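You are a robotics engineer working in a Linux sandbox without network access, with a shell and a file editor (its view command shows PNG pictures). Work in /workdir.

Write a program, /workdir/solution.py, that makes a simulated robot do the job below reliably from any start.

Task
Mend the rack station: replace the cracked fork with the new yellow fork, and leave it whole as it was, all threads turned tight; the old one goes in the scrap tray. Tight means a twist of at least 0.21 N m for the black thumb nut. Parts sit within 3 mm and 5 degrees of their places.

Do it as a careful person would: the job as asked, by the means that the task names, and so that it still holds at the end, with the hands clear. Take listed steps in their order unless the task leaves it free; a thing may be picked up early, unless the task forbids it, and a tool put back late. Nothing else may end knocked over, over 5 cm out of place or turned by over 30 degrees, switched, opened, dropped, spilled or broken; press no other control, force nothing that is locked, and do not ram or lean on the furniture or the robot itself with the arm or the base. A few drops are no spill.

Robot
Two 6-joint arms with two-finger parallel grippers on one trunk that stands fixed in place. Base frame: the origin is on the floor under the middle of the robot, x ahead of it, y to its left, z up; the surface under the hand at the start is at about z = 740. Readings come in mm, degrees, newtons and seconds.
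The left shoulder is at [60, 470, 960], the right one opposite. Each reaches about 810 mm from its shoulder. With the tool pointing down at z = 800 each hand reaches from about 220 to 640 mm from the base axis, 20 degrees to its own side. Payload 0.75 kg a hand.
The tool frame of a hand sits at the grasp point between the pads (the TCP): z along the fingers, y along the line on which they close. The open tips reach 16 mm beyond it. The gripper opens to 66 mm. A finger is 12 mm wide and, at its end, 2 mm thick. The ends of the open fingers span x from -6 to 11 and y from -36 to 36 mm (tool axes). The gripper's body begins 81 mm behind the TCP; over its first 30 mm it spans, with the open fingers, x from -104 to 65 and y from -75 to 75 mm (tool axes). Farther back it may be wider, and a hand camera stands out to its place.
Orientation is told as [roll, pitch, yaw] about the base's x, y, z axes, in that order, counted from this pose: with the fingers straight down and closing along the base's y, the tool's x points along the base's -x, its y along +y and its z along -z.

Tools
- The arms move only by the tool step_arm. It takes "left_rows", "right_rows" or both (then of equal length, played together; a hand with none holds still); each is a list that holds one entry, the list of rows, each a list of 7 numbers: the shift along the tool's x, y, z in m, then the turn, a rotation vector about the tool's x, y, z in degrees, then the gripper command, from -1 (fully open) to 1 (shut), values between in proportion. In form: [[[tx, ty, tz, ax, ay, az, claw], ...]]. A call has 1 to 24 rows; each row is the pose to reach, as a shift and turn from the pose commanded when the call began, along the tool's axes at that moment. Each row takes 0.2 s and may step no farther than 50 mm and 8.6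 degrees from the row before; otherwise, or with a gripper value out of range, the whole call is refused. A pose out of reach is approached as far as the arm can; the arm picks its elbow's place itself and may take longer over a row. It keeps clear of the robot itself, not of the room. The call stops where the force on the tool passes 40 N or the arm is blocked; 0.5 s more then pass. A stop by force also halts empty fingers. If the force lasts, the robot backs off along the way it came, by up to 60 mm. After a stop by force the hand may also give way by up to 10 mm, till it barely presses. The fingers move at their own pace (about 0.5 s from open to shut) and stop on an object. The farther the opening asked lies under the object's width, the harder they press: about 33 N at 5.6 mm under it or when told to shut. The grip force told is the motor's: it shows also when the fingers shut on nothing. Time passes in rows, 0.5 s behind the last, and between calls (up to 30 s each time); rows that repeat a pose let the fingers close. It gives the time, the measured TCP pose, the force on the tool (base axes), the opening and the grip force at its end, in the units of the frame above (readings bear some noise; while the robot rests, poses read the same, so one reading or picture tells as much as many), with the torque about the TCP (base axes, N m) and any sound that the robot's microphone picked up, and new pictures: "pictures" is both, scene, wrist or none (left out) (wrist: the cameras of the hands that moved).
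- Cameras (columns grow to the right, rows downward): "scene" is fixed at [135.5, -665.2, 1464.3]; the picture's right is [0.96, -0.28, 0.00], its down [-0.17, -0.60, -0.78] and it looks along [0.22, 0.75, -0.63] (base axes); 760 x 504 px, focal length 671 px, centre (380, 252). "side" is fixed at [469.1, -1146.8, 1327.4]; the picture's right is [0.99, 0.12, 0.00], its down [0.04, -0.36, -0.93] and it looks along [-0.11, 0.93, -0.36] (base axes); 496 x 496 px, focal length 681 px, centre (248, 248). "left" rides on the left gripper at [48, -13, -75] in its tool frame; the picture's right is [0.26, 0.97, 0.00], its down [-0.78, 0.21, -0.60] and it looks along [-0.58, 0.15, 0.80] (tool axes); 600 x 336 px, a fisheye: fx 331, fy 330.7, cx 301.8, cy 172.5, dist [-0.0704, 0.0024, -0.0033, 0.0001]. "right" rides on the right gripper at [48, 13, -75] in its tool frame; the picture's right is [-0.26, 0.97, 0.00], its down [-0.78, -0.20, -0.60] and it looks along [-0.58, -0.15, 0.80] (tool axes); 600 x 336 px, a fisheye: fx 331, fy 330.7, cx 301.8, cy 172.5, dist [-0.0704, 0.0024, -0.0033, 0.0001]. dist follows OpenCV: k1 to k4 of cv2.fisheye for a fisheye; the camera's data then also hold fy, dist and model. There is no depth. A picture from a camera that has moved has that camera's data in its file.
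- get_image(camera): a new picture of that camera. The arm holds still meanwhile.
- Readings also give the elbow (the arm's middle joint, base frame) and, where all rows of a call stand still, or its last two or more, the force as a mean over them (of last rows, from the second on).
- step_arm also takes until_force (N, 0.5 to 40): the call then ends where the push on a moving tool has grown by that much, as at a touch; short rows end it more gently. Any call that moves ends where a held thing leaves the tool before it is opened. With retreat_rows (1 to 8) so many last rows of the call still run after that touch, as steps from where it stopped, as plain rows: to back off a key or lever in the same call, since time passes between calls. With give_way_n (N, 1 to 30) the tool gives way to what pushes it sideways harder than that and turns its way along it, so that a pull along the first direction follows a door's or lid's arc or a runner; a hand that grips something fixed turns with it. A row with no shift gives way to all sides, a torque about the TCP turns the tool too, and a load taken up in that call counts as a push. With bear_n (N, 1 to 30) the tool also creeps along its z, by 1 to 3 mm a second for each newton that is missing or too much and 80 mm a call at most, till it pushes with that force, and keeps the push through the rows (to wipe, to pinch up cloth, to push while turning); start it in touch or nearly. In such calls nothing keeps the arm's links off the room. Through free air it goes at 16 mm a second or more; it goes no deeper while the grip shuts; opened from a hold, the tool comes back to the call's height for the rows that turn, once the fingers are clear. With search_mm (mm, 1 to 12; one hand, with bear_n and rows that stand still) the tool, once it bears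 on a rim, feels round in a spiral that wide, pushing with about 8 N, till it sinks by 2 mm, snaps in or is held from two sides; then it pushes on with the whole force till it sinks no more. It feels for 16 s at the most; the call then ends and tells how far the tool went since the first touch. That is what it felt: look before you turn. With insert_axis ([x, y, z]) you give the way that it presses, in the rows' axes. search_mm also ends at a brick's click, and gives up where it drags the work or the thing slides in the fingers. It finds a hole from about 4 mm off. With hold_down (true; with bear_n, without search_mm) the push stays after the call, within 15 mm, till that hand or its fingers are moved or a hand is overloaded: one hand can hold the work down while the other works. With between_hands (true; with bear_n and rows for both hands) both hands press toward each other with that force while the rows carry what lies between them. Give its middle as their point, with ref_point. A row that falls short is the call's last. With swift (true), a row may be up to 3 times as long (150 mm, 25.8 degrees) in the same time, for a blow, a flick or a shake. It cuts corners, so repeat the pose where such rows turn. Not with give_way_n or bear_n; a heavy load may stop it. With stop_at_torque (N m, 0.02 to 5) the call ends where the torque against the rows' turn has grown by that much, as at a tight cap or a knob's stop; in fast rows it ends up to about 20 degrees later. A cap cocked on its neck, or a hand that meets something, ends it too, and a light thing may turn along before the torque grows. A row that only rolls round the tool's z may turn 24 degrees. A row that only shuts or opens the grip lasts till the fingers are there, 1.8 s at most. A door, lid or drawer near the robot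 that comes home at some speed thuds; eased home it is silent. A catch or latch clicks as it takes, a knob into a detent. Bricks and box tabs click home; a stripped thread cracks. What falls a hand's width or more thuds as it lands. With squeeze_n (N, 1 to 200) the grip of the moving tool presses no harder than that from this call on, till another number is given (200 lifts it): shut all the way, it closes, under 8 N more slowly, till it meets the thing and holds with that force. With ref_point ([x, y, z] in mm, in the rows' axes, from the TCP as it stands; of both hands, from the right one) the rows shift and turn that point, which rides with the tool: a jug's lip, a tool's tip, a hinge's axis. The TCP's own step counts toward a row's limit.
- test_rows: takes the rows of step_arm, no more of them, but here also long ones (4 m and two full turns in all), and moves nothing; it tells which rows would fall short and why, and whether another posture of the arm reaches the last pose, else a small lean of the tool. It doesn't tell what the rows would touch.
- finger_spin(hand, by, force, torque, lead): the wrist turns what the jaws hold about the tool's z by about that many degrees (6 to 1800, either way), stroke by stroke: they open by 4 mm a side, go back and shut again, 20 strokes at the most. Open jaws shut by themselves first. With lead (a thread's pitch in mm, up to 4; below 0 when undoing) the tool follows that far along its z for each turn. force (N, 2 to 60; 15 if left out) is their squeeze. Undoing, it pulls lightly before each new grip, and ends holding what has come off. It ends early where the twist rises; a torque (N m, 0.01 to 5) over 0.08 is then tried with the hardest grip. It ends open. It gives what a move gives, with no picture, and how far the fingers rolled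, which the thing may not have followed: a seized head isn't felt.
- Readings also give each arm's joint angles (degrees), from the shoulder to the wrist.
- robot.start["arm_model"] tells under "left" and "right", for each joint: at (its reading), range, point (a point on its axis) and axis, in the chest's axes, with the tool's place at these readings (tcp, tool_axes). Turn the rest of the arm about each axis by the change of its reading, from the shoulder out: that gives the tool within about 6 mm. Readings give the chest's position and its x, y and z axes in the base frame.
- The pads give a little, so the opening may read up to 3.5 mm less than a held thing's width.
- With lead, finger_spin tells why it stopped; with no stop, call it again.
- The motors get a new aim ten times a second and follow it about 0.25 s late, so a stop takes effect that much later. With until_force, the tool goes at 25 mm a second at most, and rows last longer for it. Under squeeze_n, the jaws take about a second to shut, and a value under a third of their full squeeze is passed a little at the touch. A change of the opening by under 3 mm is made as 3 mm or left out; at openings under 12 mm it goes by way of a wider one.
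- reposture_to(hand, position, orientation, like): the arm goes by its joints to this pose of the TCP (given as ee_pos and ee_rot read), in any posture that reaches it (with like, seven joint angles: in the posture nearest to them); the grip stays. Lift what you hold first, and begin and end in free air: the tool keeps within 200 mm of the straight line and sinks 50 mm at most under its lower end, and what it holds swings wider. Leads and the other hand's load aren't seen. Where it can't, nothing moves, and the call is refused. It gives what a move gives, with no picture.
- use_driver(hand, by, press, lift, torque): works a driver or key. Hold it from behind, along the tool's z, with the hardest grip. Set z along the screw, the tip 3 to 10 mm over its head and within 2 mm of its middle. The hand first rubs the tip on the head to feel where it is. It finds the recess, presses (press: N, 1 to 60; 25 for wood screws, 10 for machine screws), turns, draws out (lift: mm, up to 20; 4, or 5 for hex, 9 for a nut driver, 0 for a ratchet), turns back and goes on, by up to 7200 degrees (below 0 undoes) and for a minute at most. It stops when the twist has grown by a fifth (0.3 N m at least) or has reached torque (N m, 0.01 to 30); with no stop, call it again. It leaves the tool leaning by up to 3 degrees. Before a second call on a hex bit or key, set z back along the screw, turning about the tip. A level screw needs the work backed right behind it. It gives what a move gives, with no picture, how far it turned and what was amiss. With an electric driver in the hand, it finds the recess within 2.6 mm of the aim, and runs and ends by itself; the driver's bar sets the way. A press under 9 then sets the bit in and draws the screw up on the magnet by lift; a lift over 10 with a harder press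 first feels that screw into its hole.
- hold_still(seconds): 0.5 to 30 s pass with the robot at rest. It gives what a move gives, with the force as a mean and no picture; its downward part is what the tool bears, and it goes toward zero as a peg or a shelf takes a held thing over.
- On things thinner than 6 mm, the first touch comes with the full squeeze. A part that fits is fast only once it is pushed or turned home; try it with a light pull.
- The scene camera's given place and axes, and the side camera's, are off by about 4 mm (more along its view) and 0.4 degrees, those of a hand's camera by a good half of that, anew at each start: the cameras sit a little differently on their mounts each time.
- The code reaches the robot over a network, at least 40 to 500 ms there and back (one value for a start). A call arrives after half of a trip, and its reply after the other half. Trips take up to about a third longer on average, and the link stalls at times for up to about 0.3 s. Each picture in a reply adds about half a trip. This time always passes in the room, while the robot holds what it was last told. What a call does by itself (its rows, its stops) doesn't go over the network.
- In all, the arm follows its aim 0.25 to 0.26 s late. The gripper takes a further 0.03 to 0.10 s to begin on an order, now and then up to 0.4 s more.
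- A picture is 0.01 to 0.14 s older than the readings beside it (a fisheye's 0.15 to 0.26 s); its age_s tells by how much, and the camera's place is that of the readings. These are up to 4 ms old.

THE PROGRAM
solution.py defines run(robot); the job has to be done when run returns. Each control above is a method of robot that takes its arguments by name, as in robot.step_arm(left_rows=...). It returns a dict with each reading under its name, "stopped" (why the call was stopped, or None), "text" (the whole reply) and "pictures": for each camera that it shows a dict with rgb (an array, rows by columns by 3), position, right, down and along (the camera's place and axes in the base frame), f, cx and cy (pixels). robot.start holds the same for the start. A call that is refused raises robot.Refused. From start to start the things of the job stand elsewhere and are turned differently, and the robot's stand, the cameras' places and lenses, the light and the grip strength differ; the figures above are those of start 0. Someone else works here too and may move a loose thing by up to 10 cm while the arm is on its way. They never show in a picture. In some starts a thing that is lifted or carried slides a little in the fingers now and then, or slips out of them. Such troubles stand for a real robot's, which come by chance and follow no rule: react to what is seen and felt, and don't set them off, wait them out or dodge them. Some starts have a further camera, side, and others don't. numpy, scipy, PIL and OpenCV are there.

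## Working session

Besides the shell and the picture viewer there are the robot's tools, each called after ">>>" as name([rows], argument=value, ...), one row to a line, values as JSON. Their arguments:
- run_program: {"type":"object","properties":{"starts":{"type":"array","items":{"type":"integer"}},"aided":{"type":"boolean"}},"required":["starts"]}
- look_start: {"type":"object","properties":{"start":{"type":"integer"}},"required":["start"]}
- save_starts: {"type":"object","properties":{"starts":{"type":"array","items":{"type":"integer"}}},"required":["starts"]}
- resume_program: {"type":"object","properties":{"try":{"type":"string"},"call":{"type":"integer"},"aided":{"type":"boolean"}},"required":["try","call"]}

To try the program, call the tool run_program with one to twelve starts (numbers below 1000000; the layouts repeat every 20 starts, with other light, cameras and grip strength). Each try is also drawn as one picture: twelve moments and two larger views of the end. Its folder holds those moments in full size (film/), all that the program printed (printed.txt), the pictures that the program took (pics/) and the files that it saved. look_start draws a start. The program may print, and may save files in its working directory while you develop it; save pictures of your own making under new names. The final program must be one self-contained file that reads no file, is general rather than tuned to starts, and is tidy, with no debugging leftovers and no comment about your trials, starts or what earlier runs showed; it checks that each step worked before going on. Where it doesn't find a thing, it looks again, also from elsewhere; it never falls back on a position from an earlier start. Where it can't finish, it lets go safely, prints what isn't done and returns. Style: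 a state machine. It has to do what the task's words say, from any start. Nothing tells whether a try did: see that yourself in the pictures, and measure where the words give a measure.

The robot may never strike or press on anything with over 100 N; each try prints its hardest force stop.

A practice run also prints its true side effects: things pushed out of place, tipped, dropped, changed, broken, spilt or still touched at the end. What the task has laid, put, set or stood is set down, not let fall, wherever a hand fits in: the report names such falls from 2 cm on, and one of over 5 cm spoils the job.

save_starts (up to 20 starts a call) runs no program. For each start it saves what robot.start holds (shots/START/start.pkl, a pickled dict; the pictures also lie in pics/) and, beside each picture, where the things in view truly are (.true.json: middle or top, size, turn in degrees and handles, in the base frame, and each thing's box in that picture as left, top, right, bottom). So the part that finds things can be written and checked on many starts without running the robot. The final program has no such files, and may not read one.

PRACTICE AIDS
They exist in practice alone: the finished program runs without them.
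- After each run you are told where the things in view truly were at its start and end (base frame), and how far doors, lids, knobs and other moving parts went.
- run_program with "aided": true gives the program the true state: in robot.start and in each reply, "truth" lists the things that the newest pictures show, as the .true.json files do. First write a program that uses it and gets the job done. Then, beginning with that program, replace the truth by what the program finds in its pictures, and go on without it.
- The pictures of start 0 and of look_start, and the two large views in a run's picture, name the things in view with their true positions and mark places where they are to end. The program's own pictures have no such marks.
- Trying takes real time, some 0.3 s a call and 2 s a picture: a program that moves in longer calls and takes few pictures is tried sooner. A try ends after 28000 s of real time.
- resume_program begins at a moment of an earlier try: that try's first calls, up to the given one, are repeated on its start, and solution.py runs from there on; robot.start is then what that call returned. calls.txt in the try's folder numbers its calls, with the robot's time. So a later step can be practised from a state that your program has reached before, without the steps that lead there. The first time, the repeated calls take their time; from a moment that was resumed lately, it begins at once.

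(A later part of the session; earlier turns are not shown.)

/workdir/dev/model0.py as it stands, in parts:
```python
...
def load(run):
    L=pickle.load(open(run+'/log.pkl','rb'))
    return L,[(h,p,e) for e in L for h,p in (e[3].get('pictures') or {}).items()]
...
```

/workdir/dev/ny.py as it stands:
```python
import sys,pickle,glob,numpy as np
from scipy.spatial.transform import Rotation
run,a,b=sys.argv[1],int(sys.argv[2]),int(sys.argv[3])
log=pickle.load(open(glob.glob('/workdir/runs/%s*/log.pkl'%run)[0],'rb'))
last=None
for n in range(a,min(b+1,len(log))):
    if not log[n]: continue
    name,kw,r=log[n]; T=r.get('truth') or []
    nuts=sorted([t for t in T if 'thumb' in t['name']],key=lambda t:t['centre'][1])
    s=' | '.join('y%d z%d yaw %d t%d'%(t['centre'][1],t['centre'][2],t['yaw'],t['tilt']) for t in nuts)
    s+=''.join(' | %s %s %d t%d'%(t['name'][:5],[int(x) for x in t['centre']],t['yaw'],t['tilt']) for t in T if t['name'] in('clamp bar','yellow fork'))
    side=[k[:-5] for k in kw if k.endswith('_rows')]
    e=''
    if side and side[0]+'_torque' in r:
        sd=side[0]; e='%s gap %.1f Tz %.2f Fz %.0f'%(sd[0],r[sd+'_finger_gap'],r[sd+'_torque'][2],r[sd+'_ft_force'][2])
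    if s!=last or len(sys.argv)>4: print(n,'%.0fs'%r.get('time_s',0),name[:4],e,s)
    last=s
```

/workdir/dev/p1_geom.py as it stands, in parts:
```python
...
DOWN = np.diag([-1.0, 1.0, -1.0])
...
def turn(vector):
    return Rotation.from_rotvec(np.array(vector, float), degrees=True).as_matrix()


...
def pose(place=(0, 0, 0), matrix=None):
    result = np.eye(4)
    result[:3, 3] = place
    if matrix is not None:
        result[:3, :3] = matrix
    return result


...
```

```bash
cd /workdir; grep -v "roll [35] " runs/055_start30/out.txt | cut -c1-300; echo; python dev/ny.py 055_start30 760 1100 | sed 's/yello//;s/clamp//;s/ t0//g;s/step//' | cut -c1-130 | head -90
```

```text
627 == the tool holder right grip [2] ~20 496 TABLE -> SEAT [-60.   0.] t=1275
641 SLIDE_IN
737   SETBACK Setback('the tool holder does not go into the fork')
737 RECOVER
740   held 0.61 265 [ 3.  -0.6 -0.4  0.   2.5 -1.1] true-belief [ 0  0 -1] yaw 0 tilt 5/4
773 == the tool holder right grip [2] ~20 496 TABLE -> SEAT [-60.   0.] t=1639
784   ! out of reach
785   ! out of reach
786   ! out of reach
787   ! out of reach
788   ! out of reach
789   ! out of reach
789   settle 8 [ 3.1  2.9 -5.9  0.7 -0.3  1. ]
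789   SETBACK Setback("the fingers don't get around the tool holder")
789 RECOVER
791 == the tool holder right grip [1] ~0 564 TABLE -> SEAT [-60.   0.] t=1673
808 SLIDE_IN
848   placed [0.4 0.  0.  0.  0.  0.3] true-belief [0 1 0] yaw -0 tilt 0/0
848 == the right nut right grip [] ~0 578 SEAT -> SEAT [  0. -48.] t=1784
856 TIGHTEN
858   gauge 0.67 78 h 0.00 saw -0.55
873 == the left nut left grip [] ~10 586 SEAT -> SEAT [ 0. 48.] t=1820
882 TIGHTEN
884   gauge 0.83 76 h 0.00 saw -0.94
892 == the right nut right grip [] ~0 578 SEAT -> SEAT [  0. -48.] t=1856
903 TIGHTEN
905   gauge 0.69 79 h 0.00 saw -0.53
914 INSPECT
921 RETIRE
923 JOB DONE 2
923 == the right nut right grip [] ~0 578 SEAT -> TABLE [-96.3 -99.2] t=1921
952 END off the right nut 0:19 0:8 0:18 0:28 0:29 0:37 -2:37 -3:34 -6:28 -8:30 -10:24 -12:24 -14:20 -16:14 -18:17 -20:12 -22:14
979 END on the right nut -21:15 -19:16 -17:19 -15:21 -13:25 -11:24 -9:32 -7:31 -5:40 -5:38 -5:32 -4:33 -4:24 -4:24 -4:6 -4:15 -4:25 -4:32 -4:36 -3:43 -2:45 -1:45 0:52
981 == the left nut left grip [] ~10 586 SEAT -> TABLE [  7.4 119.8] t=1986
1015 END off the left nut 0:18 0:10 0:23 0:24 0:29 0:32 -2:35 -4:29 -6:25 -8:26 -10:22 -12:20 -14:12 -16:15 -18:15 -20:16 -23:12
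1046 END on the left nut -21:21 -19:17 -17:19 -15:19 -13:20 -11:24 -9:22 -7:31 -5:33 -3:37 -2:37 -2:33 -2:21 -2:28 -2:23 -2:19 -2:7 -2:18 -1:28 -1:37 0:41 0:44 1:47 2:44 3:51
1048 END t=2078 setbacks 2 

760 1619s  r gap 29.1 Tz 0.00 Fz -6 y-108 z845 yaw -39 | y-12 z845 yaw 23 |  [425, -59, 817] -90 |  [456, -59, 830] -90
860 1808s  r gap 29.0 Tz 0.07 Fz 1 y-108 z845 yaw -38 | y-12 z845 yaw 23 |  [425, -59, 817] -90 |  [456, -59, 830] -90
861 1808s  r gap 29.0 Tz 0.17 Fz 3 y-108 z845 yaw -43 | y-12 z845 yaw 23 |  [425, -59, 817] -90 |  [456, -59, 830] -90
862 1809s  r gap 29.0 Tz 0.21 Fz 4 y-108 z845 yaw -48 | y-12 z845 yaw 23 |  [425, -59, 817] -90 |  [456, -59, 830] -90
863 1810s  r gap 29.0 Tz 0.27 Fz 2 y-108 z845 yaw -52 | y-12 z845 yaw 23 |  [425, -59, 817] -90 |  [456, -59, 830] -90
864 1811s  r gap 29.0 Tz 0.34 Fz 4 y-108 z845 yaw -55 | y-12 z845 yaw 23 |  [425, -59, 817] -90 |  [456, -59, 830] -90
865 1812s  r gap 29.1 Tz 0.30 Fz 1 y-108 z845 yaw -57 | y-12 z845 yaw 23 |  [425, -59, 817] -90 |  [456, -59, 830] -90
869 1816s  r gap 28.3 Tz 0.38 Fz 2 y-108 z845 yaw -58 | y-12 z845 yaw 23 |  [425, -59, 817] -90 |  [456, -59, 830] -90
870 1816s  r gap 28.3 Tz 0.43 Fz 4 y-108 z845 yaw -60 | y-12 z845 yaw 23 |  [425, -59, 817] -90 |  [456, -59, 830] -90
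871 1818s  r gap 28.3 Tz 0.48 Fz -0 y-108 z845 yaw -62 | y-12 z845 yaw 23 |  [425, -59, 817] -90 |  [456, -59, 830] -90
890 1854s  l gap 28.8 Tz 0.42 Fz -0 y-108 z845 yaw -62 | y-12 z845 yaw 21 |  [425, -59, 817] -90 |  [456, -59, 830] -90
912 1894s  r gap 28.4 Tz 0.55 Fz 4 y-108 z845 yaw -63 | y-12 z845 yaw 21 |  [425, -59, 817] -90 |  [456, -59, 830] -90
942 1947s  r gap 28.3 Tz -0.37 Fz 0 y-108 z845 yaw -61 | y-12 z845 yaw 21 |  [425, -59, 817] -90 |  [456, -59, 830] -90
943 1948s  r gap 28.3 Tz -0.34 Fz -0 y-108 z845 yaw -60 | y-12 z845 yaw 21 |  [425, -59, 817] -90 |  [456, -59, 830] -90
944 1949s  r gap 28.3 Tz -0.28 Fz 0 y-108 z845 yaw -57 | y-12 z845 yaw 21 |  [425, -59, 817] -90 |  [456, -59, 830] -90
945 1950s  r gap 28.3 Tz -0.29 Fz 2 y-108 z845 yaw -55 | y-12 z845 yaw 21 |  [425, -59, 817] -90 |  [456, -59, 830] -90
946 1951s  r gap 28.3 Tz -0.23 Fz 1 y-108 z845 yaw -53 | y-12 z845 yaw 21 |  [425, -59, 817] -90 |  [456, -59, 830] -90
947 1952s  r gap 28.3 Tz -0.23 Fz 3 y-108 z845 yaw -51 | y-12 z845 yaw 21 |  [425, -59, 817] -90 |  [456, -59, 830] -90
948 1953s  r gap 28.3 Tz -0.19 Fz 3 y-108 z845 yaw -49 | y-12 z845 yaw 21 |  [425, -59, 817] -90 |  [456, -59, 830] -90
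949 1954s  r gap 28.3 Tz -0.14 Fz 3 y-108 z845 yaw -47 | y-12 z845 yaw 21 |  [425, -59, 817] -90 |  [456, -59, 830] -90
950 1954s  r gap 28.3 Tz -0.16 Fz 2 y-108 z845 yaw -45 | y-12 z845 yaw 21 |  [425, -59, 817] -90 |  [456, -59, 830] -90
951 1955s  r gap 28.3 Tz -0.12 Fz -0 y-108 z845 yaw -43 | y-12 z845 yaw 21 |  [425, -59, 817] -90 |  [456, -59, 830] -90
952 1956s  r gap 28.3 Tz -0.14 Fz 0 y-108 z845 yaw -41 | y-12 z845 yaw 21 |  [425, -59, 817] -90 |  [456, -59, 830] -90
957 1964s  r gap 29.0 Tz 0.16 Fz 2 y-108 z845 yaw -42 | y-12 z845 yaw 21 |  [425, -59, 817] -90 |  [456, -59, 830] -90
958 1964s  r gap 29.0 Tz 0.15 Fz 2 y-108 z845 yaw -44 | y-12 z845 yaw 21 |  [425, -59, 817] -90 |  [456, -59, 830] -90
959 1965s  r gap 29.0 Tz 0.19 Fz 1 y-108 z845 yaw -46 | y-12 z845 yaw 21 |  [425, -59, 817] -90 |  [456, -59, 830] -90
960 1966s  r gap 29.0 Tz 0.21 Fz 2 y-108 z845 yaw -48 | y-12 z845 yaw 21 |  [425, -59, 817] -90 |  [456, -59, 830] -90
961 1967s  r gap 29.0 Tz 0.26 Fz 4 y-108 z845 yaw -50 | y-12 z845 yaw 21 |  [425, -59, 817] -90 |  [456, -59, 830] -90
962 1968s  r gap 29.0 Tz 0.25 Fz 4 y-108 z845 yaw -52 | y-12 z845 yaw 21 |  [425, -59, 817] -90 |  [456, -59, 830] -90
963 1969s  r gap 29.0 Tz 0.32 Fz 3 y-108 z845 yaw -54 | y-12 z845 yaw 21 |  [425, -59, 817] -90 |  [456, -59, 830] -90
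964 1970s  r gap 29.0 Tz 0.31 Fz 3 y-108 z845 yaw -56 | y-12 z845 yaw 21 |  [425, -59, 817] -90 |  [456, -59, 830] -90
965 1971s  r gap 29.0 Tz 0.40 Fz 3 y-108 z845 yaw -58 | y-12 z845 yaw 21 |  [425, -59, 817] -90 |  [456, -59, 830] -90
968 1973s  r gap 29.0 Tz 0.33 Fz 2 y-108 z845 yaw -59 | y-12 z845 yaw 21 |  [425, -59, 817] -90 |  [456, -59, 830] -90
976 1980s  r gap 28.3 Tz 0.43 Fz 1 y-108 z845 yaw -60 | y-12 z845 yaw 21 |  [425, -59, 817] -90 |  [456, -59, 830] -90
977 1981s  r gap 28.3 Tz 0.45 Fz 2 y-108 z845 yaw -61 | y-12 z845 yaw 21 |  [425, -59, 817] -90 |  [456, -59, 830] -90
978 1982s  r gap 28.3 Tz 0.45 Fz 0 y-108 z845 yaw -62 | y-12 z845 yaw 21 |  [425, -59, 817] -90 |  [456, -59, 830] -90
979 1983s  r gap 28.3 Tz 0.52 Fz 0 y-108 z845 yaw -63 | y-12 z845 yaw 21 |  [425, -59, 817] -90 |  [456, -59, 830] -90
1005 2028s  l gap 29.5 Tz -0.32 Fz 1 y-108 z845 yaw -63 | y-12 z845 yaw 23 |  [425, -59, 817] -90 |  [456, -59, 830] -90
1006 2029s  l gap 29.5 Tz -0.27 Fz 1 y-108 z845 yaw -63 | y-12 z845 yaw 25 |  [425, -59, 817] -90 |  [456, -59, 830] -90
1007 2030s  l gap 29.5 Tz -0.23 Fz 1 y-108 z845 yaw -63 | y-12 z845 yaw 27 |  [425, -59, 817] -90 |  [456, -59, 830] -90
1008 2031s  l gap 29.5 Tz -0.24 Fz -0 y-108 z845 yaw -63 | y-12 z845 yaw 29 |  [425, -59, 817] -90 |  [456, -59, 830] -90
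1009 2032s  l gap 29.5 Tz -0.21 Fz 7 y-108 z845 yaw -63 | y-12 z845 yaw 31 |  [425, -59, 817] -90 |  [456, -59, 830] -90
1010 2033s  l gap 29.5 Tz -0.18 Fz 3 y-108 z845 yaw -63 | y-12 z845 yaw 33 |  [425, -59, 817] -90 |  [456, -59, 830] -90
1011 2034s  l gap 29.5 Tz -0.12 Fz 0 y-108 z845 yaw -63 | y-12 z845 yaw 35 |  [425, -59, 817] -90 |  [456, -59, 830] -90
1012 2035s  l gap 29.5 Tz -0.14 Fz 4 y-108 z845 yaw -63 | y-12 z845 yaw 37 |  [425, -59, 817] -90 |  [456, -59, 830] -90
1013 2036s  l gap 29.5 Tz -0.14 Fz 2 y-108 z845 yaw -63 | y-12 z845 yaw 39 |  [425, -59, 817] -90 |  [456, -59, 830] -90
1014 2037s  l gap 29.4 Tz -0.16 Fz 0 y-108 z845 yaw -63 | y-12 z845 yaw 41 |  [425, -59, 817] -90 |  [456, -59, 830] -90
1015 2038s  l gap 29.4 Tz -0.11 Fz 5 y-108 z845 yaw -63 | y-12 z845 yaw 44 |  [425, -59, 817] -90 |  [456, -59, 830] -90
1022 2052s  l gap 30.7 Tz 0.20 Fz 0 y-108 z845 yaw -63 | y-12 z845 yaw 42 |  [425, -59, 817] -90 |  [456, -59, 830] -90
1023 2053s  l gap 30.7 Tz 0.16 Fz 0 y-108 z845 yaw -63 | y-12 z845 yaw 40 |  [425, -59, 817] -90 |  [456, -59, 830] -90
1024 2054s  l gap 30.7 Tz 0.18 Fz -0 y-108 z845 yaw -63 | y-12 z845 yaw 38 |  [425, -59, 817] -90 |  [456, -59, 830] -90
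1025 2055s  l gap 30.7 Tz 0.19 Fz -1 y-108 z845 yaw -63 | y-12 z845 yaw 36 |  [425, -59, 817] -90 |  [456, -59, 830] -90
1026 2056s  l gap 30.7 Tz 0.19 Fz 4 y-108 z845 yaw -63 | y-12 z845 yaw 34 |  [425, -59, 817] -90 |  [456, -59, 830] -90
1027 2057s  l gap 30.7 Tz 0.23 Fz -1 y-108 z845 yaw -63 | y-12 z845 yaw 32 |  [425, -59, 817] -90 |  [456, -59, 830] -90
1028 2058s  l gap 30.7 Tz 0.21 Fz -0 y-108 z845 yaw -63 | y-12 z845 yaw 30 |  [425, -59, 817] -90 |  [456, -59, 830] -90
1029 2059s  l gap 30.7 Tz 0.30 Fz -1 y-108 z845 yaw -63 | y-12 z845 yaw 28 |  [425, -59, 817] -90 |  [456, -59, 830] -90
1030 2060s  l gap 30.7 Tz 0.31 Fz 0 y-108 z845 yaw -63 | y-12 z845 yaw 26 |  [425, -59, 817] -90 |  [456, -59, 830] -90
1031 2061s  l gap 30.7 Tz 0.36 Fz 1 y-108 z845 yaw -63 | y-12 z845 yaw 24 |  [425, -59, 817] -90 |  [456, -59, 830] -90
1032 2062s  l gap 30.7 Tz 0.35 Fz 2 y-108 z845 yaw -63 | y-12 z845 yaw 23 |  [425, -59, 817] -90 |  [456, -59, 830] -90
1040 2069s  l gap 29.5 Tz 0.28 Fz -1 y-108 z845 yaw -63 | y-12 z845 yaw 22 |  [425, -59, 817] -90 |  [456, -59, 830] -90
1042 2071s  l gap 29.5 Tz 0.42 Fz 0 y-108 z845 yaw -63 | y-12 z845 yaw 21 |  [425, -59, 817] -90 |  [456, -59, 830] -90
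1044 2073s  l gap 29.7 Tz 0.48 Fz 1 y-108 z845 yaw -63 | y-12 z845 yaw 20 |  [425, -59, 817] -90 |  [456, -59, 830] -90
1045 2074s  l gap 29.7 Tz 0.45 Fz 0 y-108 z845 yaw -63 | y-12 z845 yaw 19 |  [425, -59, 817] -90 |  [456, -59, 830] -90
1046 2075s  l gap 29.7 Tz 0.52 Fz 4 y-108 z845 yaw -63 | y-12 z845 yaw 18 |  [425, -59, 817] -90 |  [456, -59, 830] -90
```

```bash
cd /workdir; cat dev/tr.py; python dev/tr.py 055_start30 right holder 648 700 | cut -c1-200
```

```text
# python dev/tr.py RUN side name a b
import pickle,sys,glob,numpy as np
L=pickle.load(open(glob.glob('/workdir/runs/%s/log.pkl'%sys.argv[1])[0],'rb')); s=sys.argv[2]
for i in range(int(sys.argv[4]),int(sys.argv[5])+1):
    n,k,r=L[i]
    t=[([int(x) for x in t['centre']],int(t['yaw']),t['tilt']) for t in r.get('truth',[]) if sys.argv[3] in t['name']]
    if n=='step_arm' and s+'_rows' in k:
        tx=r['text']; j=tx.find('out of reach')
        print(i,r['time_s'],len(k[s+'_rows'][0]),r[s+'_ee_pos'],r[s+'_finger_gap'],r.get('sound') or '',*t,*(r[s+'_joint angles'],tx[j+46:j+170].split('\n')[0]) if j>0 else '')
648 1318.7 4 [257.5, -257.6, 834.2] 29.3  ([256, -254, 819], -90, 1)
649 1320.1 4 [261.0, -248.2, 833.4] 29.3  ([259, -244, 818], -90, 1)
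650 1321.9 5 [264.4, -237.1, 832.9] 29.3  ([263, -233, 818], -90, 1)
651 1323.6 5 [268.7, -225.3, 833.6] 29.3  ([267, -221, 819], -90, 1)
652 1325.1 4 [273.1, -215.9, 832.7] 29.3  ([271, -211, 818], -90, 0)
653 1326.6 4 [277.0, -205.7, 833.7] 29.3  ([275, -201, 818], -90, 0)
654 1328.3 5 [280.2, -193.9, 833.5] 29.3  ([278, -189, 818], -90, 0)
655 1329.9 4 [285.7, -183.4, 833.2] 29.3  ([283, -178, 818], -90, 0)
656 1331.4 4 [288.1, -172.9, 832.9] 29.3  ([286, -168, 818], -90, 1)
657 1333.2 5 [291.7, -162.2, 833.7] 29.3  ([290, -157, 818], -90, 1)
658 1334.9 5 [296.9, -150.5, 833.8] 29.3  ([295, -145, 818], -90, 0)
659 1336.4 4 [300.5, -140.6, 832.9] 29.3  ([298, -135, 818], -90, 0)
660 1338.1 5 [304.8, -129.1, 834.4] 29.3  ([302, -123, 819], -90, 0)
661 1339.6 4 [308.7, -118.6, 833.2] 29.3  ([306, -113, 818], -90, 0)
662 1341.1 4 [312.6, -108.0, 834.3] 29.3  ([310, -102, 819], -90, 0)
663 1342.6 4 [316.5, -98.0, 833.9] 29.3  ([314, -92, 818], -90, 0)
664 1344.3 5 [320.8, -86.1, 833.5] 29.3  ([318, -80, 818], -90, 1)
665 1345.8 4 [324.5, -76.2, 833.5] 29.3  ([322, -71, 818], -90, 1)
666 1347.5 5 [328.7, -65.2, 833.8] 29.3  ([326, -59, 818], -90, 0)
667 1349.4 6 [326.8, -63.5, 856.5] 29.3  ([325, -58, 841], -89, 0)
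669 1353.2 10 [352.5, -65.4, 848.4] 29.3  ([351, -60, 833], -90, 0)
671 1357.9 15 [361.0, -64.5, 848.0] 29.3  ([359, -59, 832], -90, 0)
672 1361.6 15 [360.1, -64.2, 849.2] 29.3  ([358, -58, 833], -90, 0)
673 1365.3 15 [359.5, -65.2, 848.9] 29.3  ([358, -60, 833], -90, 0)
674 1369.2 16 [369.2, -66.3, 846.9] 29.3  ([367, -61, 831], -90, 0)
675 1373.1 16 [373.5, -66.8, 846.7] 29.3  ([372, -62, 831], -89, 2)
676 1375.4 8 [370.5, -66.1, 846.7] 29.3  ([369, -61, 831], -90, 2)
677 1379.3 16 [374.1, -66.7, 846.6] 29.3  ([372, -62, 831], -89, 4)
678 1381.6 8 [368.6, -65.7, 847.4] 29.3  ([367, -60, 831], -90, 2)
679 1385.5 16 [374.0, -66.7, 847.0] 29.3  ([372, -62, 831], -89, 3)
680 1389.2 15 [374.1, -66.5, 847.0] 29.3  ([372, -62, 831], -89, 3)
681 1391.9 10 [372.3, -66.4, 847.0] 29.3  ([371, -61, 831], -90, 3)
682 1396.2 18 [373.8, -65.7, 847.0] 29.3  ([372, -61, 830], -89, 5)
683 1398.6 9 [368.6, -65.5, 847.2] 29.3  ([367, -60, 831], -90, 3)
684 1402.8 17 [374.2, -66.6, 847.0] 29.3  ([372, -62, 831], -90, 3)
685 1406.9 17 [374.5, -66.2, 847.0] 29.3  ([372, -62, 831], -89, 4)
686 1409.2 8 [370.6, -66.0, 846.9] 29.3  ([369, -61, 831], -90, 3)
687 1413.1 16 [373.4, -65.9, 846.8] 29.3  ([371, -61, 830], -89, 5)
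688 1415.4 8 [367.9, -66.8, 847.3] 29.3  ([366, -61, 831], -90, 4)
689 1419.3 16 [373.9, -66.6, 847.1] 29.3  ([372, -62, 831], -89, 4)
690 1423.2 16 [374.3, -66.2, 847.2] 29.3  ([372, -62, 831], -89, 4)
691 1426.1 10 [371.8, -65.9, 847.0] 29.3  ([370, -61, 831], -90, 4)
692 1430.2 17 [373.8, -65.9, 846.7] 29.3  ([372, -61, 830], -89, 5)
693 1432.8 9 [351.4, -65.6, 848.2] 29.3  ([350, -60, 832], -90, 3)
695 1437.4 15 [361.5, -64.8, 849.1] 29.3  ([360, -59, 833], -89, 2)
696 1441.1 15 [359.5, -65.7, 847.4] 29.3  ([358, -60, 831], -89, 2)
697 1445.1 16 [369.8, -66.4, 847.2] 29.3  ([368, -61, 831], -89, 2)
698 1449.0 16 [373.9, -66.4, 846.9] 29.3  ([372, -62, 831], -89, 4)
699 1451.3 8 [371.5, -66.1, 846.8] 29.3  ([370, -61, 830], -90, 3)
700 1455.2 16 [373.6, -66.0, 846.9] 29.3  ([372, -61, 830], -88, 5)
```

```bash
cd /workdir && python - <<'E'
import pickle,glob,numpy as np
exec(open('/workdir/dev/p1_geom.py').read())
np.set_printoptions(precision=1,suppress=True,linewidth=200)
L=pickle.load(open('/workdir/runs/055_start30/log.pkl','rb'))
def rd(r): return pose(r['right_ee_pos'],Rotation.from_euler('xyz',r['right_ee_rot'],degrees=True).as_matrix()@DOWN)
sn=pickle.load(open('/workdir/runs/055_start30/snaps.pkl','rb'))['snaps']
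import io
class U(pickle.Unpickler):
    def persistent_load(s,k): return k
d=U(io.BytesIO(sn[641][1])).load(); aim=d['right']['aim']
for i in range(642,738):
    n,k,r=L[i]
    if n!='step_arm' or 'right_rows' not in k: continue
    row=np.array(k['right_rows'][0][-1]); aim=aim@pose(row[:3]*1000,turn(row[3:6]))
    if r['stopped']: aim=rd(r)
    t=[t for t in r['truth'] if 'holder' in t['name']][0]
    if i>666: print(i,len(k['right_rows'][0]),'aim',aim[:3,3],'read',np.array(r['right_ee_pos']),'F',np.array(r['right_ft_force']),'true',np.array(t['centre']),t['tilt'],np.array(r['right_joint angles']))
E
```

```text
667 6 aim [332.4 -54.8 875.8] read [326.8 -63.5 856.5] F [-0.3  0.2 -7.1] true [325. -58. 841.] 0 [ 55.5  22.8   0.  101.5   5.   36.2  -4.7]
669 10 aim [358.7 -59.9 852.6] read [352.5 -65.4 848.4] F [-1.7 -2.4 -4.4] true [351. -60. 833.] 0 [52.7 25.7  0.  98.5  6.1 36.2 -7.8]
671 15 aim [361.9 -61.2 850.1] read [361.  -64.5 848. ] F [ 0.5  1.3 -3.8] true [359. -59. 832.] 0 [52.  26.5  0.  97.3  6.1 36.4 -8.4]
672 15 aim [361.1 -61.5 850. ] read [360.1 -64.2 849.2] F [-0.3 -0.5 -3.9] true [358. -58. 833.] 0 [52.2 26.3  0.  97.2  5.6 36.6 -7.7]
673 15 aim [361.1 -62.2 849.4] read [359.5 -65.2 848.9] F [ 0.3  1.4 -3.7] true [358. -60. 833.] 0 [52.2 26.3  0.  97.4  5.6 36.8 -7.6]
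674 16 aim [376.4 -61.4 851.3] read [369.2 -66.3 846.9] F [-2.4 -2.1 -4. ] true [367. -61. 831.] 0 [51.  27.4  0.  95.9  6.6 37.4 -9.6]
675 16 aim [385.7 -60.8 852.1] read [373.5 -66.8 846.7] F [ -8.6 -10.2   1.3] true [372. -62. 831.] 2 [ 50.4  28.2   0.   94.3   7.   39.3 -10.9]
676 8 aim [369.  -56.7 862.8] read [370.5 -66.1 846.7] F [ 2.2  0.3 -6.4] true [369. -61. 831.] 2 [51.  27.7  0.  95.2  6.1 38.3 -9. ]
677 16 aim [386.9 -59.1 853. ] read [374.1 -66.7 846.6] F [-12.1 -11.8   1.4] true [372. -62. 831.] 4 [ 50.4  28.4   0.   93.6   7.   40.1 -10.7]
678 8 aim [369.2 -58.2 863.7] read [368.6 -65.7 847.4] F [ 3.9  3.8 -8.3] true [367. -60. 831.] 2 [51.2 27.3  0.  95.8  6.3 37.5 -9.1]
679 16 aim [385.  -60.6 854. ] read [374.  -66.7 847. ] F [-8.6 -8.5 -1. ] true [372. -62. 831.] 3 [ 50.2  28.2   0.   94.1   7.6  39.4 -11.1]
680 15 aim [389.4 -60.6 854.5] read [374.1 -66.5 847. ] F [-11.2 -10.1   0.9] true [372. -62. 831.] 3 [ 50.2  28.4   0.   93.7   7.6  40.1 -11.1]
681 10 aim [368.7 -54.2 864.2] read [372.3 -66.4 847. ] F [ 3.2 -0.2 -5.3] true [371. -61. 831.] 3 [50.9 28.   0.  94.6  5.8 38.9 -8.4]
682 18 aim [388.5 -56.2 854.6] read [373.8 -65.7 847. ] F [-11.8 -14.2   3.5] true [372. -61. 830.] 5 [ 50.3  28.7   0.   93.    7.2  41.  -10.9]
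683 9 aim [368.3 -56.3 865.7] read [368.6 -65.5 847.2] F [  3.6   2.7 -10. ] true [367. -60. 831.] 3 [51.2 27.6  0.  95.2  6.  38.5 -8.8]
684 17 aim [385.  -58.2 856.1] read [374.2 -66.6 847. ] F [-9.1 -8.5 -2.9] true [372. -62. 831.] 3 [ 50.4  28.3   0.   93.9   6.9  39.8 -10.2]
685 17 aim [390.  -58.3 856.2] read [374.5 -66.2 847. ] F [-13.5 -12.4   1.1] true [372. -62. 831.] 4 [ 50.3  28.6   0.   93.2   7.3  40.8 -11. ]
686 8 aim [369.1 -56.2 862.7] read [370.6 -66.  846.9] F [ 3.3  2.  -6. ] true [369. -61. 831.] 3 [51.  27.7  0.  95.   5.8 38.4 -8.5]
687 16 aim [387.  -58.5 853. ] read [373.4 -65.9 846.8] F [-11.4 -13.2   2.2] true [371. -61. 830.] 5 [ 50.5  28.5   0.   93.6   7.   40.1 -10.9]
688 8 aim [368.6 -59.7 864.1] read [367.9 -66.8 847.3] F [ 3.6  3.4 -7.1] true [366. -61. 831.] 4 [51.  27.2  0.  96.   6.8 37.7 -9.5]
689 16 aim [384.  -62.  854.4] read [373.9 -66.6 847.1] F [-5.5 -3.2 -6.2] true [372. -62. 831.] 4 [ 50.3  27.9   0.   94.7   7.4  38.5 -11.1]
690 16 aim [389.9 -63.  854.5] read [374.3 -66.2 847.2] F [-9.7 -6.9  0.1] true [372. -62. 831.] 4 [ 50.2  28.4   0.   93.8   7.8  39.9 -11.4]
691 10 aim [368.9 -54.3 864.2] read [371.8 -65.9 847. ] F [ 3.9  1.  -7.4] true [370. -61. 831.] 4 [50.8 27.9  0.  94.6  6.2 38.9 -8.8]
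692 17 aim [387.9 -56.3 854.6] read [373.8 -65.9 846.7] F [-14.4 -14.1   3.2] true [372. -61. 830.] 5 [ 50.5  28.7   0.   93.    6.6  40.9 -10.2]
693 9 aim [352.2 -59.3 860.7] read [351.4 -65.6 848.2] F [ 2.6  2.8 -6.2] true [350. -60. 832.] 3 [52.9 25.6  0.  98.6  5.6 36.3 -7. ]
695 15 aim [361.6 -62.2 848.8] read [361.5 -64.8 849.1] F [-0.5 -0.2 -2.8] true [360. -59. 833.] 2 [51.8 26.2  0.  97.6  6.5 35.9 -8.9]
696 15 aim [360.7 -62.2 848.3] read [359.5 -65.7 847.4] F [ 0.7  0.1 -3.5] true [358. -60. 831.] 2 [52.1 26.2  0.  97.9  6.1 35.9 -8.8]
697 16 aim [376.1 -61.3 851. ] read [369.8 -66.4 847.2] F [-3.3 -2.9 -4.6] true [368. -61. 831.] 2 [ 50.9  27.2   0.   96.1   6.9  36.9 -10.4]
698 16 aim [386.1 -60.4 851.8] read [373.9 -66.4 846.9] F [-10.3 -10.9   2.4] true [372. -62. 831.] 4 [ 50.3  28.1   0.   94.4   7.3  39.  -11.1]
699 8 aim [369.  -56.4 862.4] read [371.5 -66.1 846.8] F [ 3.2  1.4 -6.5] true [370. -61. 830.] 3 [50.8 27.7  0.  95.3  6.4 37.8 -9.4]
700 16 aim [387.5 -58.6 852.7] read [373.6 -66.  846.9] F [-11.2 -11.4   2.4] true [372. -61. 830.] 5 [ 50.3  28.3   0.   94.1   7.4  39.4 -11.7]
701 8 aim [368.6 -58.1 863.2] read [368.6 -65.1 847.2] F [ 4.7  3.9 -8.7] true [367. -60. 831.] 4 [51.1 27.4  0.  95.7  6.4 37.5 -9.2]
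702 16 aim [384.6 -60.3 853.5] read [374.  -66.5 847.1] F [-8.3 -8.9 -0.6] true [372. -61. 831.] 5 [ 50.3  28.    0.   94.6   7.7  38.7 -11.2]
703 16 aim [389.3 -60.3 854.3] read [374.1 -66.2 847.3] F [-11.5 -10.9  -0.2] true [372. -61. 831.] 4 [ 50.2  28.3   0.   94.    7.8  39.6 -11.3]
704 10 aim [368.4 -54.1 864. ] read [371.2 -65.7 847. ] F [ 2.6  1.  -6.2] true [369. -61. 831.] 4 [50.9 27.7  0.  95.2  6.2 38.1 -9. ]
705 18 aim [387.  -56.1 854.3] read [372.4 -65.  846.8] F [-14.2 -16.2   3.8] true [370. -61. 830.] 5 [ 50.5  28.5   0.   93.5   7.1  40.4 -10.9]
706 9 aim [366.9 -56.1 865.4] read [366.9 -65.  847.4] F [ 3.8  2.2 -9.5] true [365. -60. 831.] 4 [51.4 27.4  0.  95.6  6.2 38.  -8.7]
707 17 aim [382.8 -58.  855.8] read [373.9 -66.3 847. ] F [-6.6 -7.8 -4.5] true [372. -61. 831.] 4 [ 50.4  28.1   0.   94.2   7.1  39.2 -11. ]
708 17 aim [389.5 -58.  856. ] read [374.3 -65.9 847. ] F [-11.7 -12.1   0.5] true [372. -61. 831.] 4 [ 50.2  28.5   0.   93.5   7.7  40.2 -11.4]
709 8 aim [368.6 -56.1 862.4] read [371.  -65.8 846.9] F [ 3.3  1.2 -5.7] true [369. -61. 830.] 3 [50.9 27.6  0.  95.4  6.5 37.7 -9.4]
710 16 aim [386.9 -58.4 852.7] read [373.8 -65.8 847. ] F [-11.2 -12.2   2.7] true [372. -61. 830.] 5 [ 50.4  28.4   0.   93.7   7.2  39.9 -11.3]
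711 8 aim [368.6 -59.6 863.8] read [369.2 -67.  847.7] F [ 3.9  4.1 -8.7] true [367. -62. 831.] 4 [ 50.8  27.2   0.   95.9   7.   37.6 -10.1]
712 16 aim [385.  -61.8 854.1] read [374.2 -66.6 847.3] F [-7.1 -5.6 -2.7] true [372. -62. 831.] 4 [ 50.2  27.9   0.   94.8   7.7  38.3 -11.2]
713 15 aim [389.5 -62.7 854.2] read [374.3 -66.3 847.4] F [-9.9 -8.2 -0.5] true [372. -62. 831.] 4 [ 50.1  28.2   0.   94.1   8.1  39.3 -11.9]
714 10 aim [368.7 -53.8 864. ] read [372.  -66.1 847.2] F [ 2.8  0.7 -6.1] true [370. -61. 831.] 3 [50.8 27.7  0.  95.2  6.5 37.9 -9.4]
715 18 aim [387.8 -55.9 854.3] read [373.3 -65.2 847. ] F [-12.7 -14.1   4.2] true [371. -61. 830.] 5 [ 50.4  28.5   0.   93.4   7.4  40.4 -11.1]
716 9 aim [352.1 -59.1 860.5] read [351.5 -65.4 846.8] F [ 3.1  2.8 -6.4] true [350. -60. 830.] 3 [52.9 25.7  0.  98.9  5.7 35.7 -7.2]
718 15 aim [361.6 -61.9 849.5] read [359.9 -65.  848.3] F [-0.4 -0.1 -3.3] true [358. -60. 832.] 3 [ 51.8  26.2   0.   97.8   7.1  35.9 -10. ]
719 16 aim [376.8 -61.  851.9] read [370.4 -66.2 847.3] F [-2.6 -2.3 -4.5] true [368. -61. 830.] 3 [ 50.5  27.2   0.   96.3   8.3  36.6 -11.9]
720 16 aim [386.9 -60.3 852.7] read [374.3 -66.4 847.3] F [-9.4 -9.2  1.6] true [372. -62. 831.] 4 [ 50.   27.9   0.   94.7   8.8  38.4 -12.5]
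721 8 aim [369.4 -56.3 863.2] read [371.  -66.  847.3] F [ 2.8  2.  -6.6] true [369. -60. 831.] 3 [ 50.7  27.2   0.   96.3   7.6  36.4 -10.8]
722 17 aim [387.8 -58.4 853.6] read [373.7 -65.7 847.2] F [-12.8 -14.4   3.1] true [371. -61. 830.] 5 [ 50.1  28.2   0.   94.1   8.4  39.3 -12.5]
723 8 aim [368.8 -57.9 864.1] read [368.9 -65.  847.8] F [ 2.9  3.2 -7.2] true [367. -60. 831.] 3 [ 50.8  27.2   0.   96.2   8.   36.8 -11. ]
724 16 aim [385.2 -60.1 854.3] read [374.3 -66.4 847.6] F [-6.1 -6.9 -2.1] true [372. -61. 831.] 4 [ 50.   27.9   0.   94.8   8.5  38.3 -12. ]
725 15 aim [389.9 -60.2 855. ] read [374.5 -66.  847.6] F [-11.3 -10.2   2.5] true [372. -61. 831.] 4 [ 50.   28.2   0.   94.    8.7  39.4 -12.5]
726 10 aim [369.2 -53.9 864.8] read [372.  -65.9 847.6] F [ 3.1  1.3 -6. ] true [370. -61. 831.] 4 [ 50.6  27.5   0.   95.5   7.3  37.5 -10.1]
727 17 aim [388.4 -55.9 855.2] read [374.2 -65.6 847.5] F [-13.7 -15.6   4. ] true [372. -61. 830.] 5 [ 50.1  28.3   0.   93.9   8.5  39.6 -12.5]
728 9 aim [368.9 -55.9 866.3] read [369.1 -65.  847.9] F [ 3.7  3.  -8.2] true [367. -60. 831.] 3 [ 50.9  27.3   0.   95.8   7.3  37.4 -10.2]
729 17 aim [385.5 -57.8 856.7] read [374.2 -66.  847.8] F [-7.8 -8.1 -3.6] true [372. -61. 831.] 4 [ 50.1  28.    0.   94.4   8.4  38.9 -11.6]
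730 16 aim [389.7 -58.  856.7] read [374.3 -65.7 847.7] F [-12.2 -12.5   0.1] true [372. -61. 831.] 4 [ 50.   28.3   0.   93.9   8.5  39.6 -12. ]
731 8 aim [368.9 -55.9 863.3] read [369.6 -64.9 847.7] F [ 1.9  0.2 -6.2] true [367. -60. 831.] 3 [ 50.8  27.2   0.   96.1   7.5  36.8 -10.1]
732 16 aim [385.9 -58.2 853.5] read [373.3 -65.4 847.3] F [-10.9 -12.    1.6] true [371. -61. 830.] 4 [ 50.2  28.    0.   94.5   8.3  38.8 -12. ]
733 8 aim [368.5 -59.3 864.6] read [368.2 -66.6 848. ] F [ 3.9  3.1 -8. ] true [366. -62. 831.] 3 [ 50.8  26.9   0.   96.7   7.6  36.5 -10.7]
734 16 aim [384.7 -61.6 854.9] read [374.3 -66.5 848. ] F [-6.7 -3.6 -4.3] true [372. -61. 831.] 4 [ 50.   27.7   0.   95.3   8.6  37.6 -12.2]
735 15 aim [390.1 -62.6 855. ] read [374.6 -66.3 848. ] F [-9.7 -8.4 -1. ] true [372. -61. 831.] 4 [ 49.8  28.    0.   94.6   9.3  38.5 -13. ]
736 10 aim [369.3 -53.7 864.8] read [372.9 -66.1 848. ] F [ 3.3  0.1 -7.4] true [371. -61. 831.] 3 [ 50.5  27.6   0.   95.3   7.4  37.7 -10.2]
737 17 aim [389.2 -55.8 855.2] read [374.3 -65.8 847.6] F [-14.8 -16.3   3.2] true [372. -61. 830.] 5 [ 50.1  28.3   0.   93.9   8.5  39.6 -12.3]
```

```bash
cd /workdir && cat > dev/slst.py <<'E'
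import pickle,glob,re,sys,numpy as np
for d in sorted(glob.glob('/workdir/runs/0*')):
    if int(d.split('/')[-1][:3])<int(sys.argv[1]): continue
    try: out=open(d+'/out.txt').read().split('\n')
    except: continue
    idx=[i for i,l in enumerate(out) if l.endswith('SLIDE_IN')]
    if not idx: continue
    L=pickle.load(open(d+'/log.pkl','rb'))
    bar=None
    for i in idx:
        a=int(out[i].split()[0]); e=[l for l in out[i+1:] if 'placed' in l or 'SETBACK' in l]
        if not e: continue
        b=int(e[0].split()[0]); head=[l for l in out[:i] if '==' in l][-1]; s=''
        for n,k,r in L[a:b]:
            if n!='step_arm': continue
            T={t['name']:np.array(t['centre']) for t in r.get('truth',[])}
            if 'yellow fork' in T and 'empty tool holder' in T:
                v=T['empty tool holder']-T['yellow fork']-(-30,0,14)
                if -40<v[0] and abs(v[1])<10: s+=' %d,%d,%d'%tuple(v)
        print(d.split('/')[-1],' '.join(head.split()[5:10]),'FAIL' if 'SETB' in e[0] else '',s[:210])
E
python dev/slst.py 35
```

```text
Traceback (most recent call last):
  File "/workdir/dev/slst.py", line 16, in <module>
    T={t['name']:np.array(t['centre']) for t in r.get('truth',[])}
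                          ~^^^^^^^^^^
KeyError: 'centre'
```

```bash
cd /workdir && sed -i "s/for t in r.get('truth',\[\])}/for t in r.get('truth',[]) if 'centre' in t}/" dev/slst.py && python dev/slst.py 35
```

```text
035_start12 left grip [0] ~0 483   -36,-2,2 -38,-1,1 -28,1,1 -19,0,1 -9,-1,1 0,-1,1 0,-1,1 0,-1,0 0,-1,0 0,-1,0
035_start13 right grip [1] ~0 549   -38,-2,-11 -39,-2,-5 -38,-1,-2 -36,1,1 -25,0,1 -15,1,1 -2,0,1 1,0,1 1,0,0 1,0,0 1,0,0 1,0,0 1,0,0
035_start15 left grip [0] ~0 514   -37,0,0 -37,0,1 -27,-1,0 -17,0,1 -7,-1,0 1,0,1 1,0,0 1,0,0 1,0,0 1,0,0
035_start16 right grip [2] ~20 539 FAIL  -37,-2,-1 -38,0,-1 -38,0,0 -28,0,0 -25,-1,-1 -28,0,-1 -24,-1,-1 -30,1,-1 -24,-1,-1 -24,-1,-1 -24,-1,-1 -24,-1,-1 -29,0,-1 -25,-1,-1 -28,0,-1 -26,0,-1 -32,-1,-1 -25,-1,-1 -24,-1,-1 -28,0,-1 -26,0,-1 -36,0,3 -38
035_start16 right grip [2] ~20 539   -37,0,1 -31,0,-1 -30,0,-1 -38,-1,0 -29,-1,1 -21,0,1 -14,0,1 -5,1,1 1,0,1 1,0,0 1,0,0 1,0,0 0,0,0 0,0,0
035_start17 left grip [5] ~0 536   -36,0,1 -37,0,1 -30,-1,1 -24,-3,1 -14,0,1 -4,-1,1 1,-1,1 1,0,0 1,0,0 1,-1,0 1,-1,0
035_start19 left grip [0] ~0 551   -38,1,0 -27,1,0 -16,0,1 -5,0,1 1,0,1 1,0,0 1,0,0 1,0,0 1,0,0
035_start21 left grip [3] ~20 515   -35,0,3 -38,-1,2 -27,2,0 -23,3,0 -24,2,0 -23,3,0 -23,2,-1 -23,2,0 -28,1,0 -23,2,0 -23,2,0 -25,2,0 -23,2,0 -23,2,-1 -23,2,0 -23,2,-1 -23,2,-1 -28,2,0 -23,2,0 -23,2,0 -39,0,3 -38,1,3 -27,1,1 -23,2,0 -23,2,0 -26,
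035_start22 left grip [0] ~0 548   -37,0,1 -31,-1,1 -20,0,1 -10,-1,1 0,0,1 1,0,1 1,0,0 0,0,0 1,0,0 1,0,0
035_start23 right grip [0] ~0 536   -37,-2,0 -38,-2,0 -36,1,2 -37,0,1 -25,-1,0 -15,-1,1 -4,-1,1 1,0,1 1,0,0 1,0,0 1,0,0 1,0,0
035_start25 left grip [3] ~20 540   -34,0,3 -37,1,0 -27,1,0 -23,2,0 -23,2,0 -23,2,-1 -23,2,0 -23,2,0 -23,2,0 -27,1,0 -17,0,1 -7,-1,1 1,0,1 1,0,0 1,0,0 1,0,0 1,0,0
035_start34 right grip [0] ~0 542   -38,-1,0 -37,1,2 -26,-1,0 -16,0,1 -6,0,1 1,1,0 1,1,0 1,0,0 1,0,0 1,0,0
040_start13 right grip [1] ~0 549   -39,0,0 -39,0,0 -27,1,1 -18,1,1 -7,1,1 0,1,1 0,1,1 0,1,0 0,1,0 0,1,0
040_start15 left grip [0] ~0 514   -37,2,-1 -37,-1,1 -29,0,0 -23,2,-1 -23,2,0 -25,1,-1 -23,2,-1 -24,1,-1 -23,1,-1 -29,0,0 -23,2,0 -23,2,0 -28,-3,1 -23,-4,1 -23,-4,1 -26,-2,0 -16,0,1 -5,-1,0 1,-1,0 1,-1,0 1,-1,0 1,-1,0 1,-1,0
040_start17 left grip [0] ~0 532   -39,-1,2 -37,1,0 -27,1,0 -16,1,0 -5,1,0 1,0,0 1,0,0 1,0,0 1,0,0 1,0,0
040_start21 left grip [3] ~20 515   -38,0,3 -37,1,2 -27,0,1 -18,1,1 -9,1,1 -1,1,1 1,0,1 1,0,0 1,0,0 1,0,0 1,0,0 1,0,0
040_start9 right grip [12, 13] ~0   -38,0,-1 -37,1,1 -27,1,0 -17,0,0 -7,-1,1 0,0,0 0,0,0 0,0,0 0,0,0 0,0,0
041_start43 right grip [0] ~0 540   -37,-1,1 -27,0,0 -16,0,0 -6,0,0 1,0,0 1,0,0 0,0,0 0,0,0 0,0,0
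042_start40 left grip [3] ~20 525   -38,-2,2 -38,-1,1 -28,-1,1 -24,-3,1 -23,-3,1 -26,3,0 -20,1,1 -12,1,1 -6,1,1 0,0,1 1,0,1 1,0,0 1,0,0 1,0,0
042_start46 left grip [5] ~0 523   -36,-1,3 -38,1,1 -29,0,1 -18,0,1 -8,1,1 1,0,1 1,0,0 1,0,0 1,0,0 1,0,0
042_start47 right grip [0] ~0 535   -37,-1,1 -30,0,2 -30,0,2 -35,-2,0 -25,-2,0 -14,-1,1 -4,0,0 1,0,0 1,0,0 1,0,0 1,0,0 1,0,0
049_start16 right grip [2] ~20 539   -35,1,5 -37,-1,2 -27,0,0 -18,-1,0 -9,0,1 0,0,1 1,0,0 1,0,0 1,0,0 1,0,0
049_start18 right grip [0] ~0 550   -37,0,1 -25,0,0 -15,0,1 -6,1,1 1,1,0 1,1,0 1,1,0 1,1,0 1,1,0
049_start3 right grip [0] ~0 545   -36,1,2 -37,0,2 -39,-2,-1 -37,-1,1 -26,0,0 -14,-1,0 -4,0,0 1,0,0 1,0,0 1,0,0 1,0,0 1,0,0
049_start65 left grip [3] ~20 560   -37,1,2 -38,2,0 -27,0,1 -16,1,1 -5,1,1 1,0,1 1,0,0 0,0,0 0,0,0 0,0,0 0,0,0
049_start69 right grip [0] ~0 553   -35,-1,3 -39,-2,1 -28,0,1 -19,0,1 -9,-1,1 1,-1,1 1,-1,0 1,-1,0 1,-1,0 1,-1,0
050_start17 left grip [0] ~0 532   -37,1,1 -27,1,0 -17,0,0 -9,0,0 -1,0,0 1,0,0 1,0,0 1,0,0 1,0,0 1,0,0
050_start18 right grip [0] ~0 550   -37,1,1 -30,1,1 -20,0,1 -9,0,1 0,1,1 1,1,0 1,1,0 1,1,0 1,1,0
050_start34 right grip [0] ~0 542   -36,-1,1 -26,0,0 -16,-1,0 -6,0,1 1,-1,0 1,-1,0 1,-1,0 1,-1,0 1,-1,0
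050_start65 left grip [3] ~20 560 FAIL 
050_start65 left grip [3] ~20 560   -37,0,2 -37,0,1 -28,-1,1 -23,-3,1 -23,-3,1 -27,2,0 -18,2,0 -9,1,1 0,1,1 0,0,1 0,0,0 0,0,0 0,0,0
053_start30 right grip [2] ~20 496   -35,1,1 -37,1,3 -39,-1,2 -29,-1,1 -18,-1,0 -9,0,1 0,0,1 1,0,0 1,0,0 1,0,0 1,0,0 1,0,0
053_start33 right grip [0] ~0 546   -35,-2,0 -38,1,2 -39,-2,0 -30,0,2 -23,3,1 -22,3,1 -27,-1,0 -17,-1,1 -6,-1,1 1,0,1 1,0,0 1,0,0 1,0,0 1,0,0
053_start36 left grip [0] ~0 558   -36,0,2 -38,-1,1 -30,-1,1 -20,-1,1 -9,-1,1 1,-1,1 1,-1,0 1,-1,0 1,-1,0 1,-1,0
053_start39 left grip [0] ~0 554   -37,0,1 -38,0,1 -27,-2,1 -15,-1,0 -5,0,1 0,-1,0 0,-1,0 0,-1,0 0,-1,0 0,-1,0
054_start30 right grip [2] ~20 496   -36,-1,2 -26,0,0 -16,-1,1 -7,0,1 1,0,0 1,0,0 1,0,0 1,0,0 1,0,0 1,0,0
055_start30 right grip [2] ~20 496 FAIL  -36,0,1 -37,1,2 -37,-1,2 -28,-2,0 -23,-3,0 -26,-2,0 -23,-3,0 -28,-1,0 -23,-3,0 -23,-3,0 -24,-2,0 -23,-2,-1 -28,-1,0 -23,-3,0 -23,-3,0 -26,-2,0 -24,-2,-1 -29,-2,0 -23,-3,0 -23,-3,0 -25,-2,0 -23,-2,-1 -35,0,2 -3
055_start30 right grip [1] ~0 564   -36,1,1 -37,0,2 -27,-1,0 -15,0,1 -3,0,1 1,0,0 1,0,0 1,0,0 1,0,0 1,0,0
```

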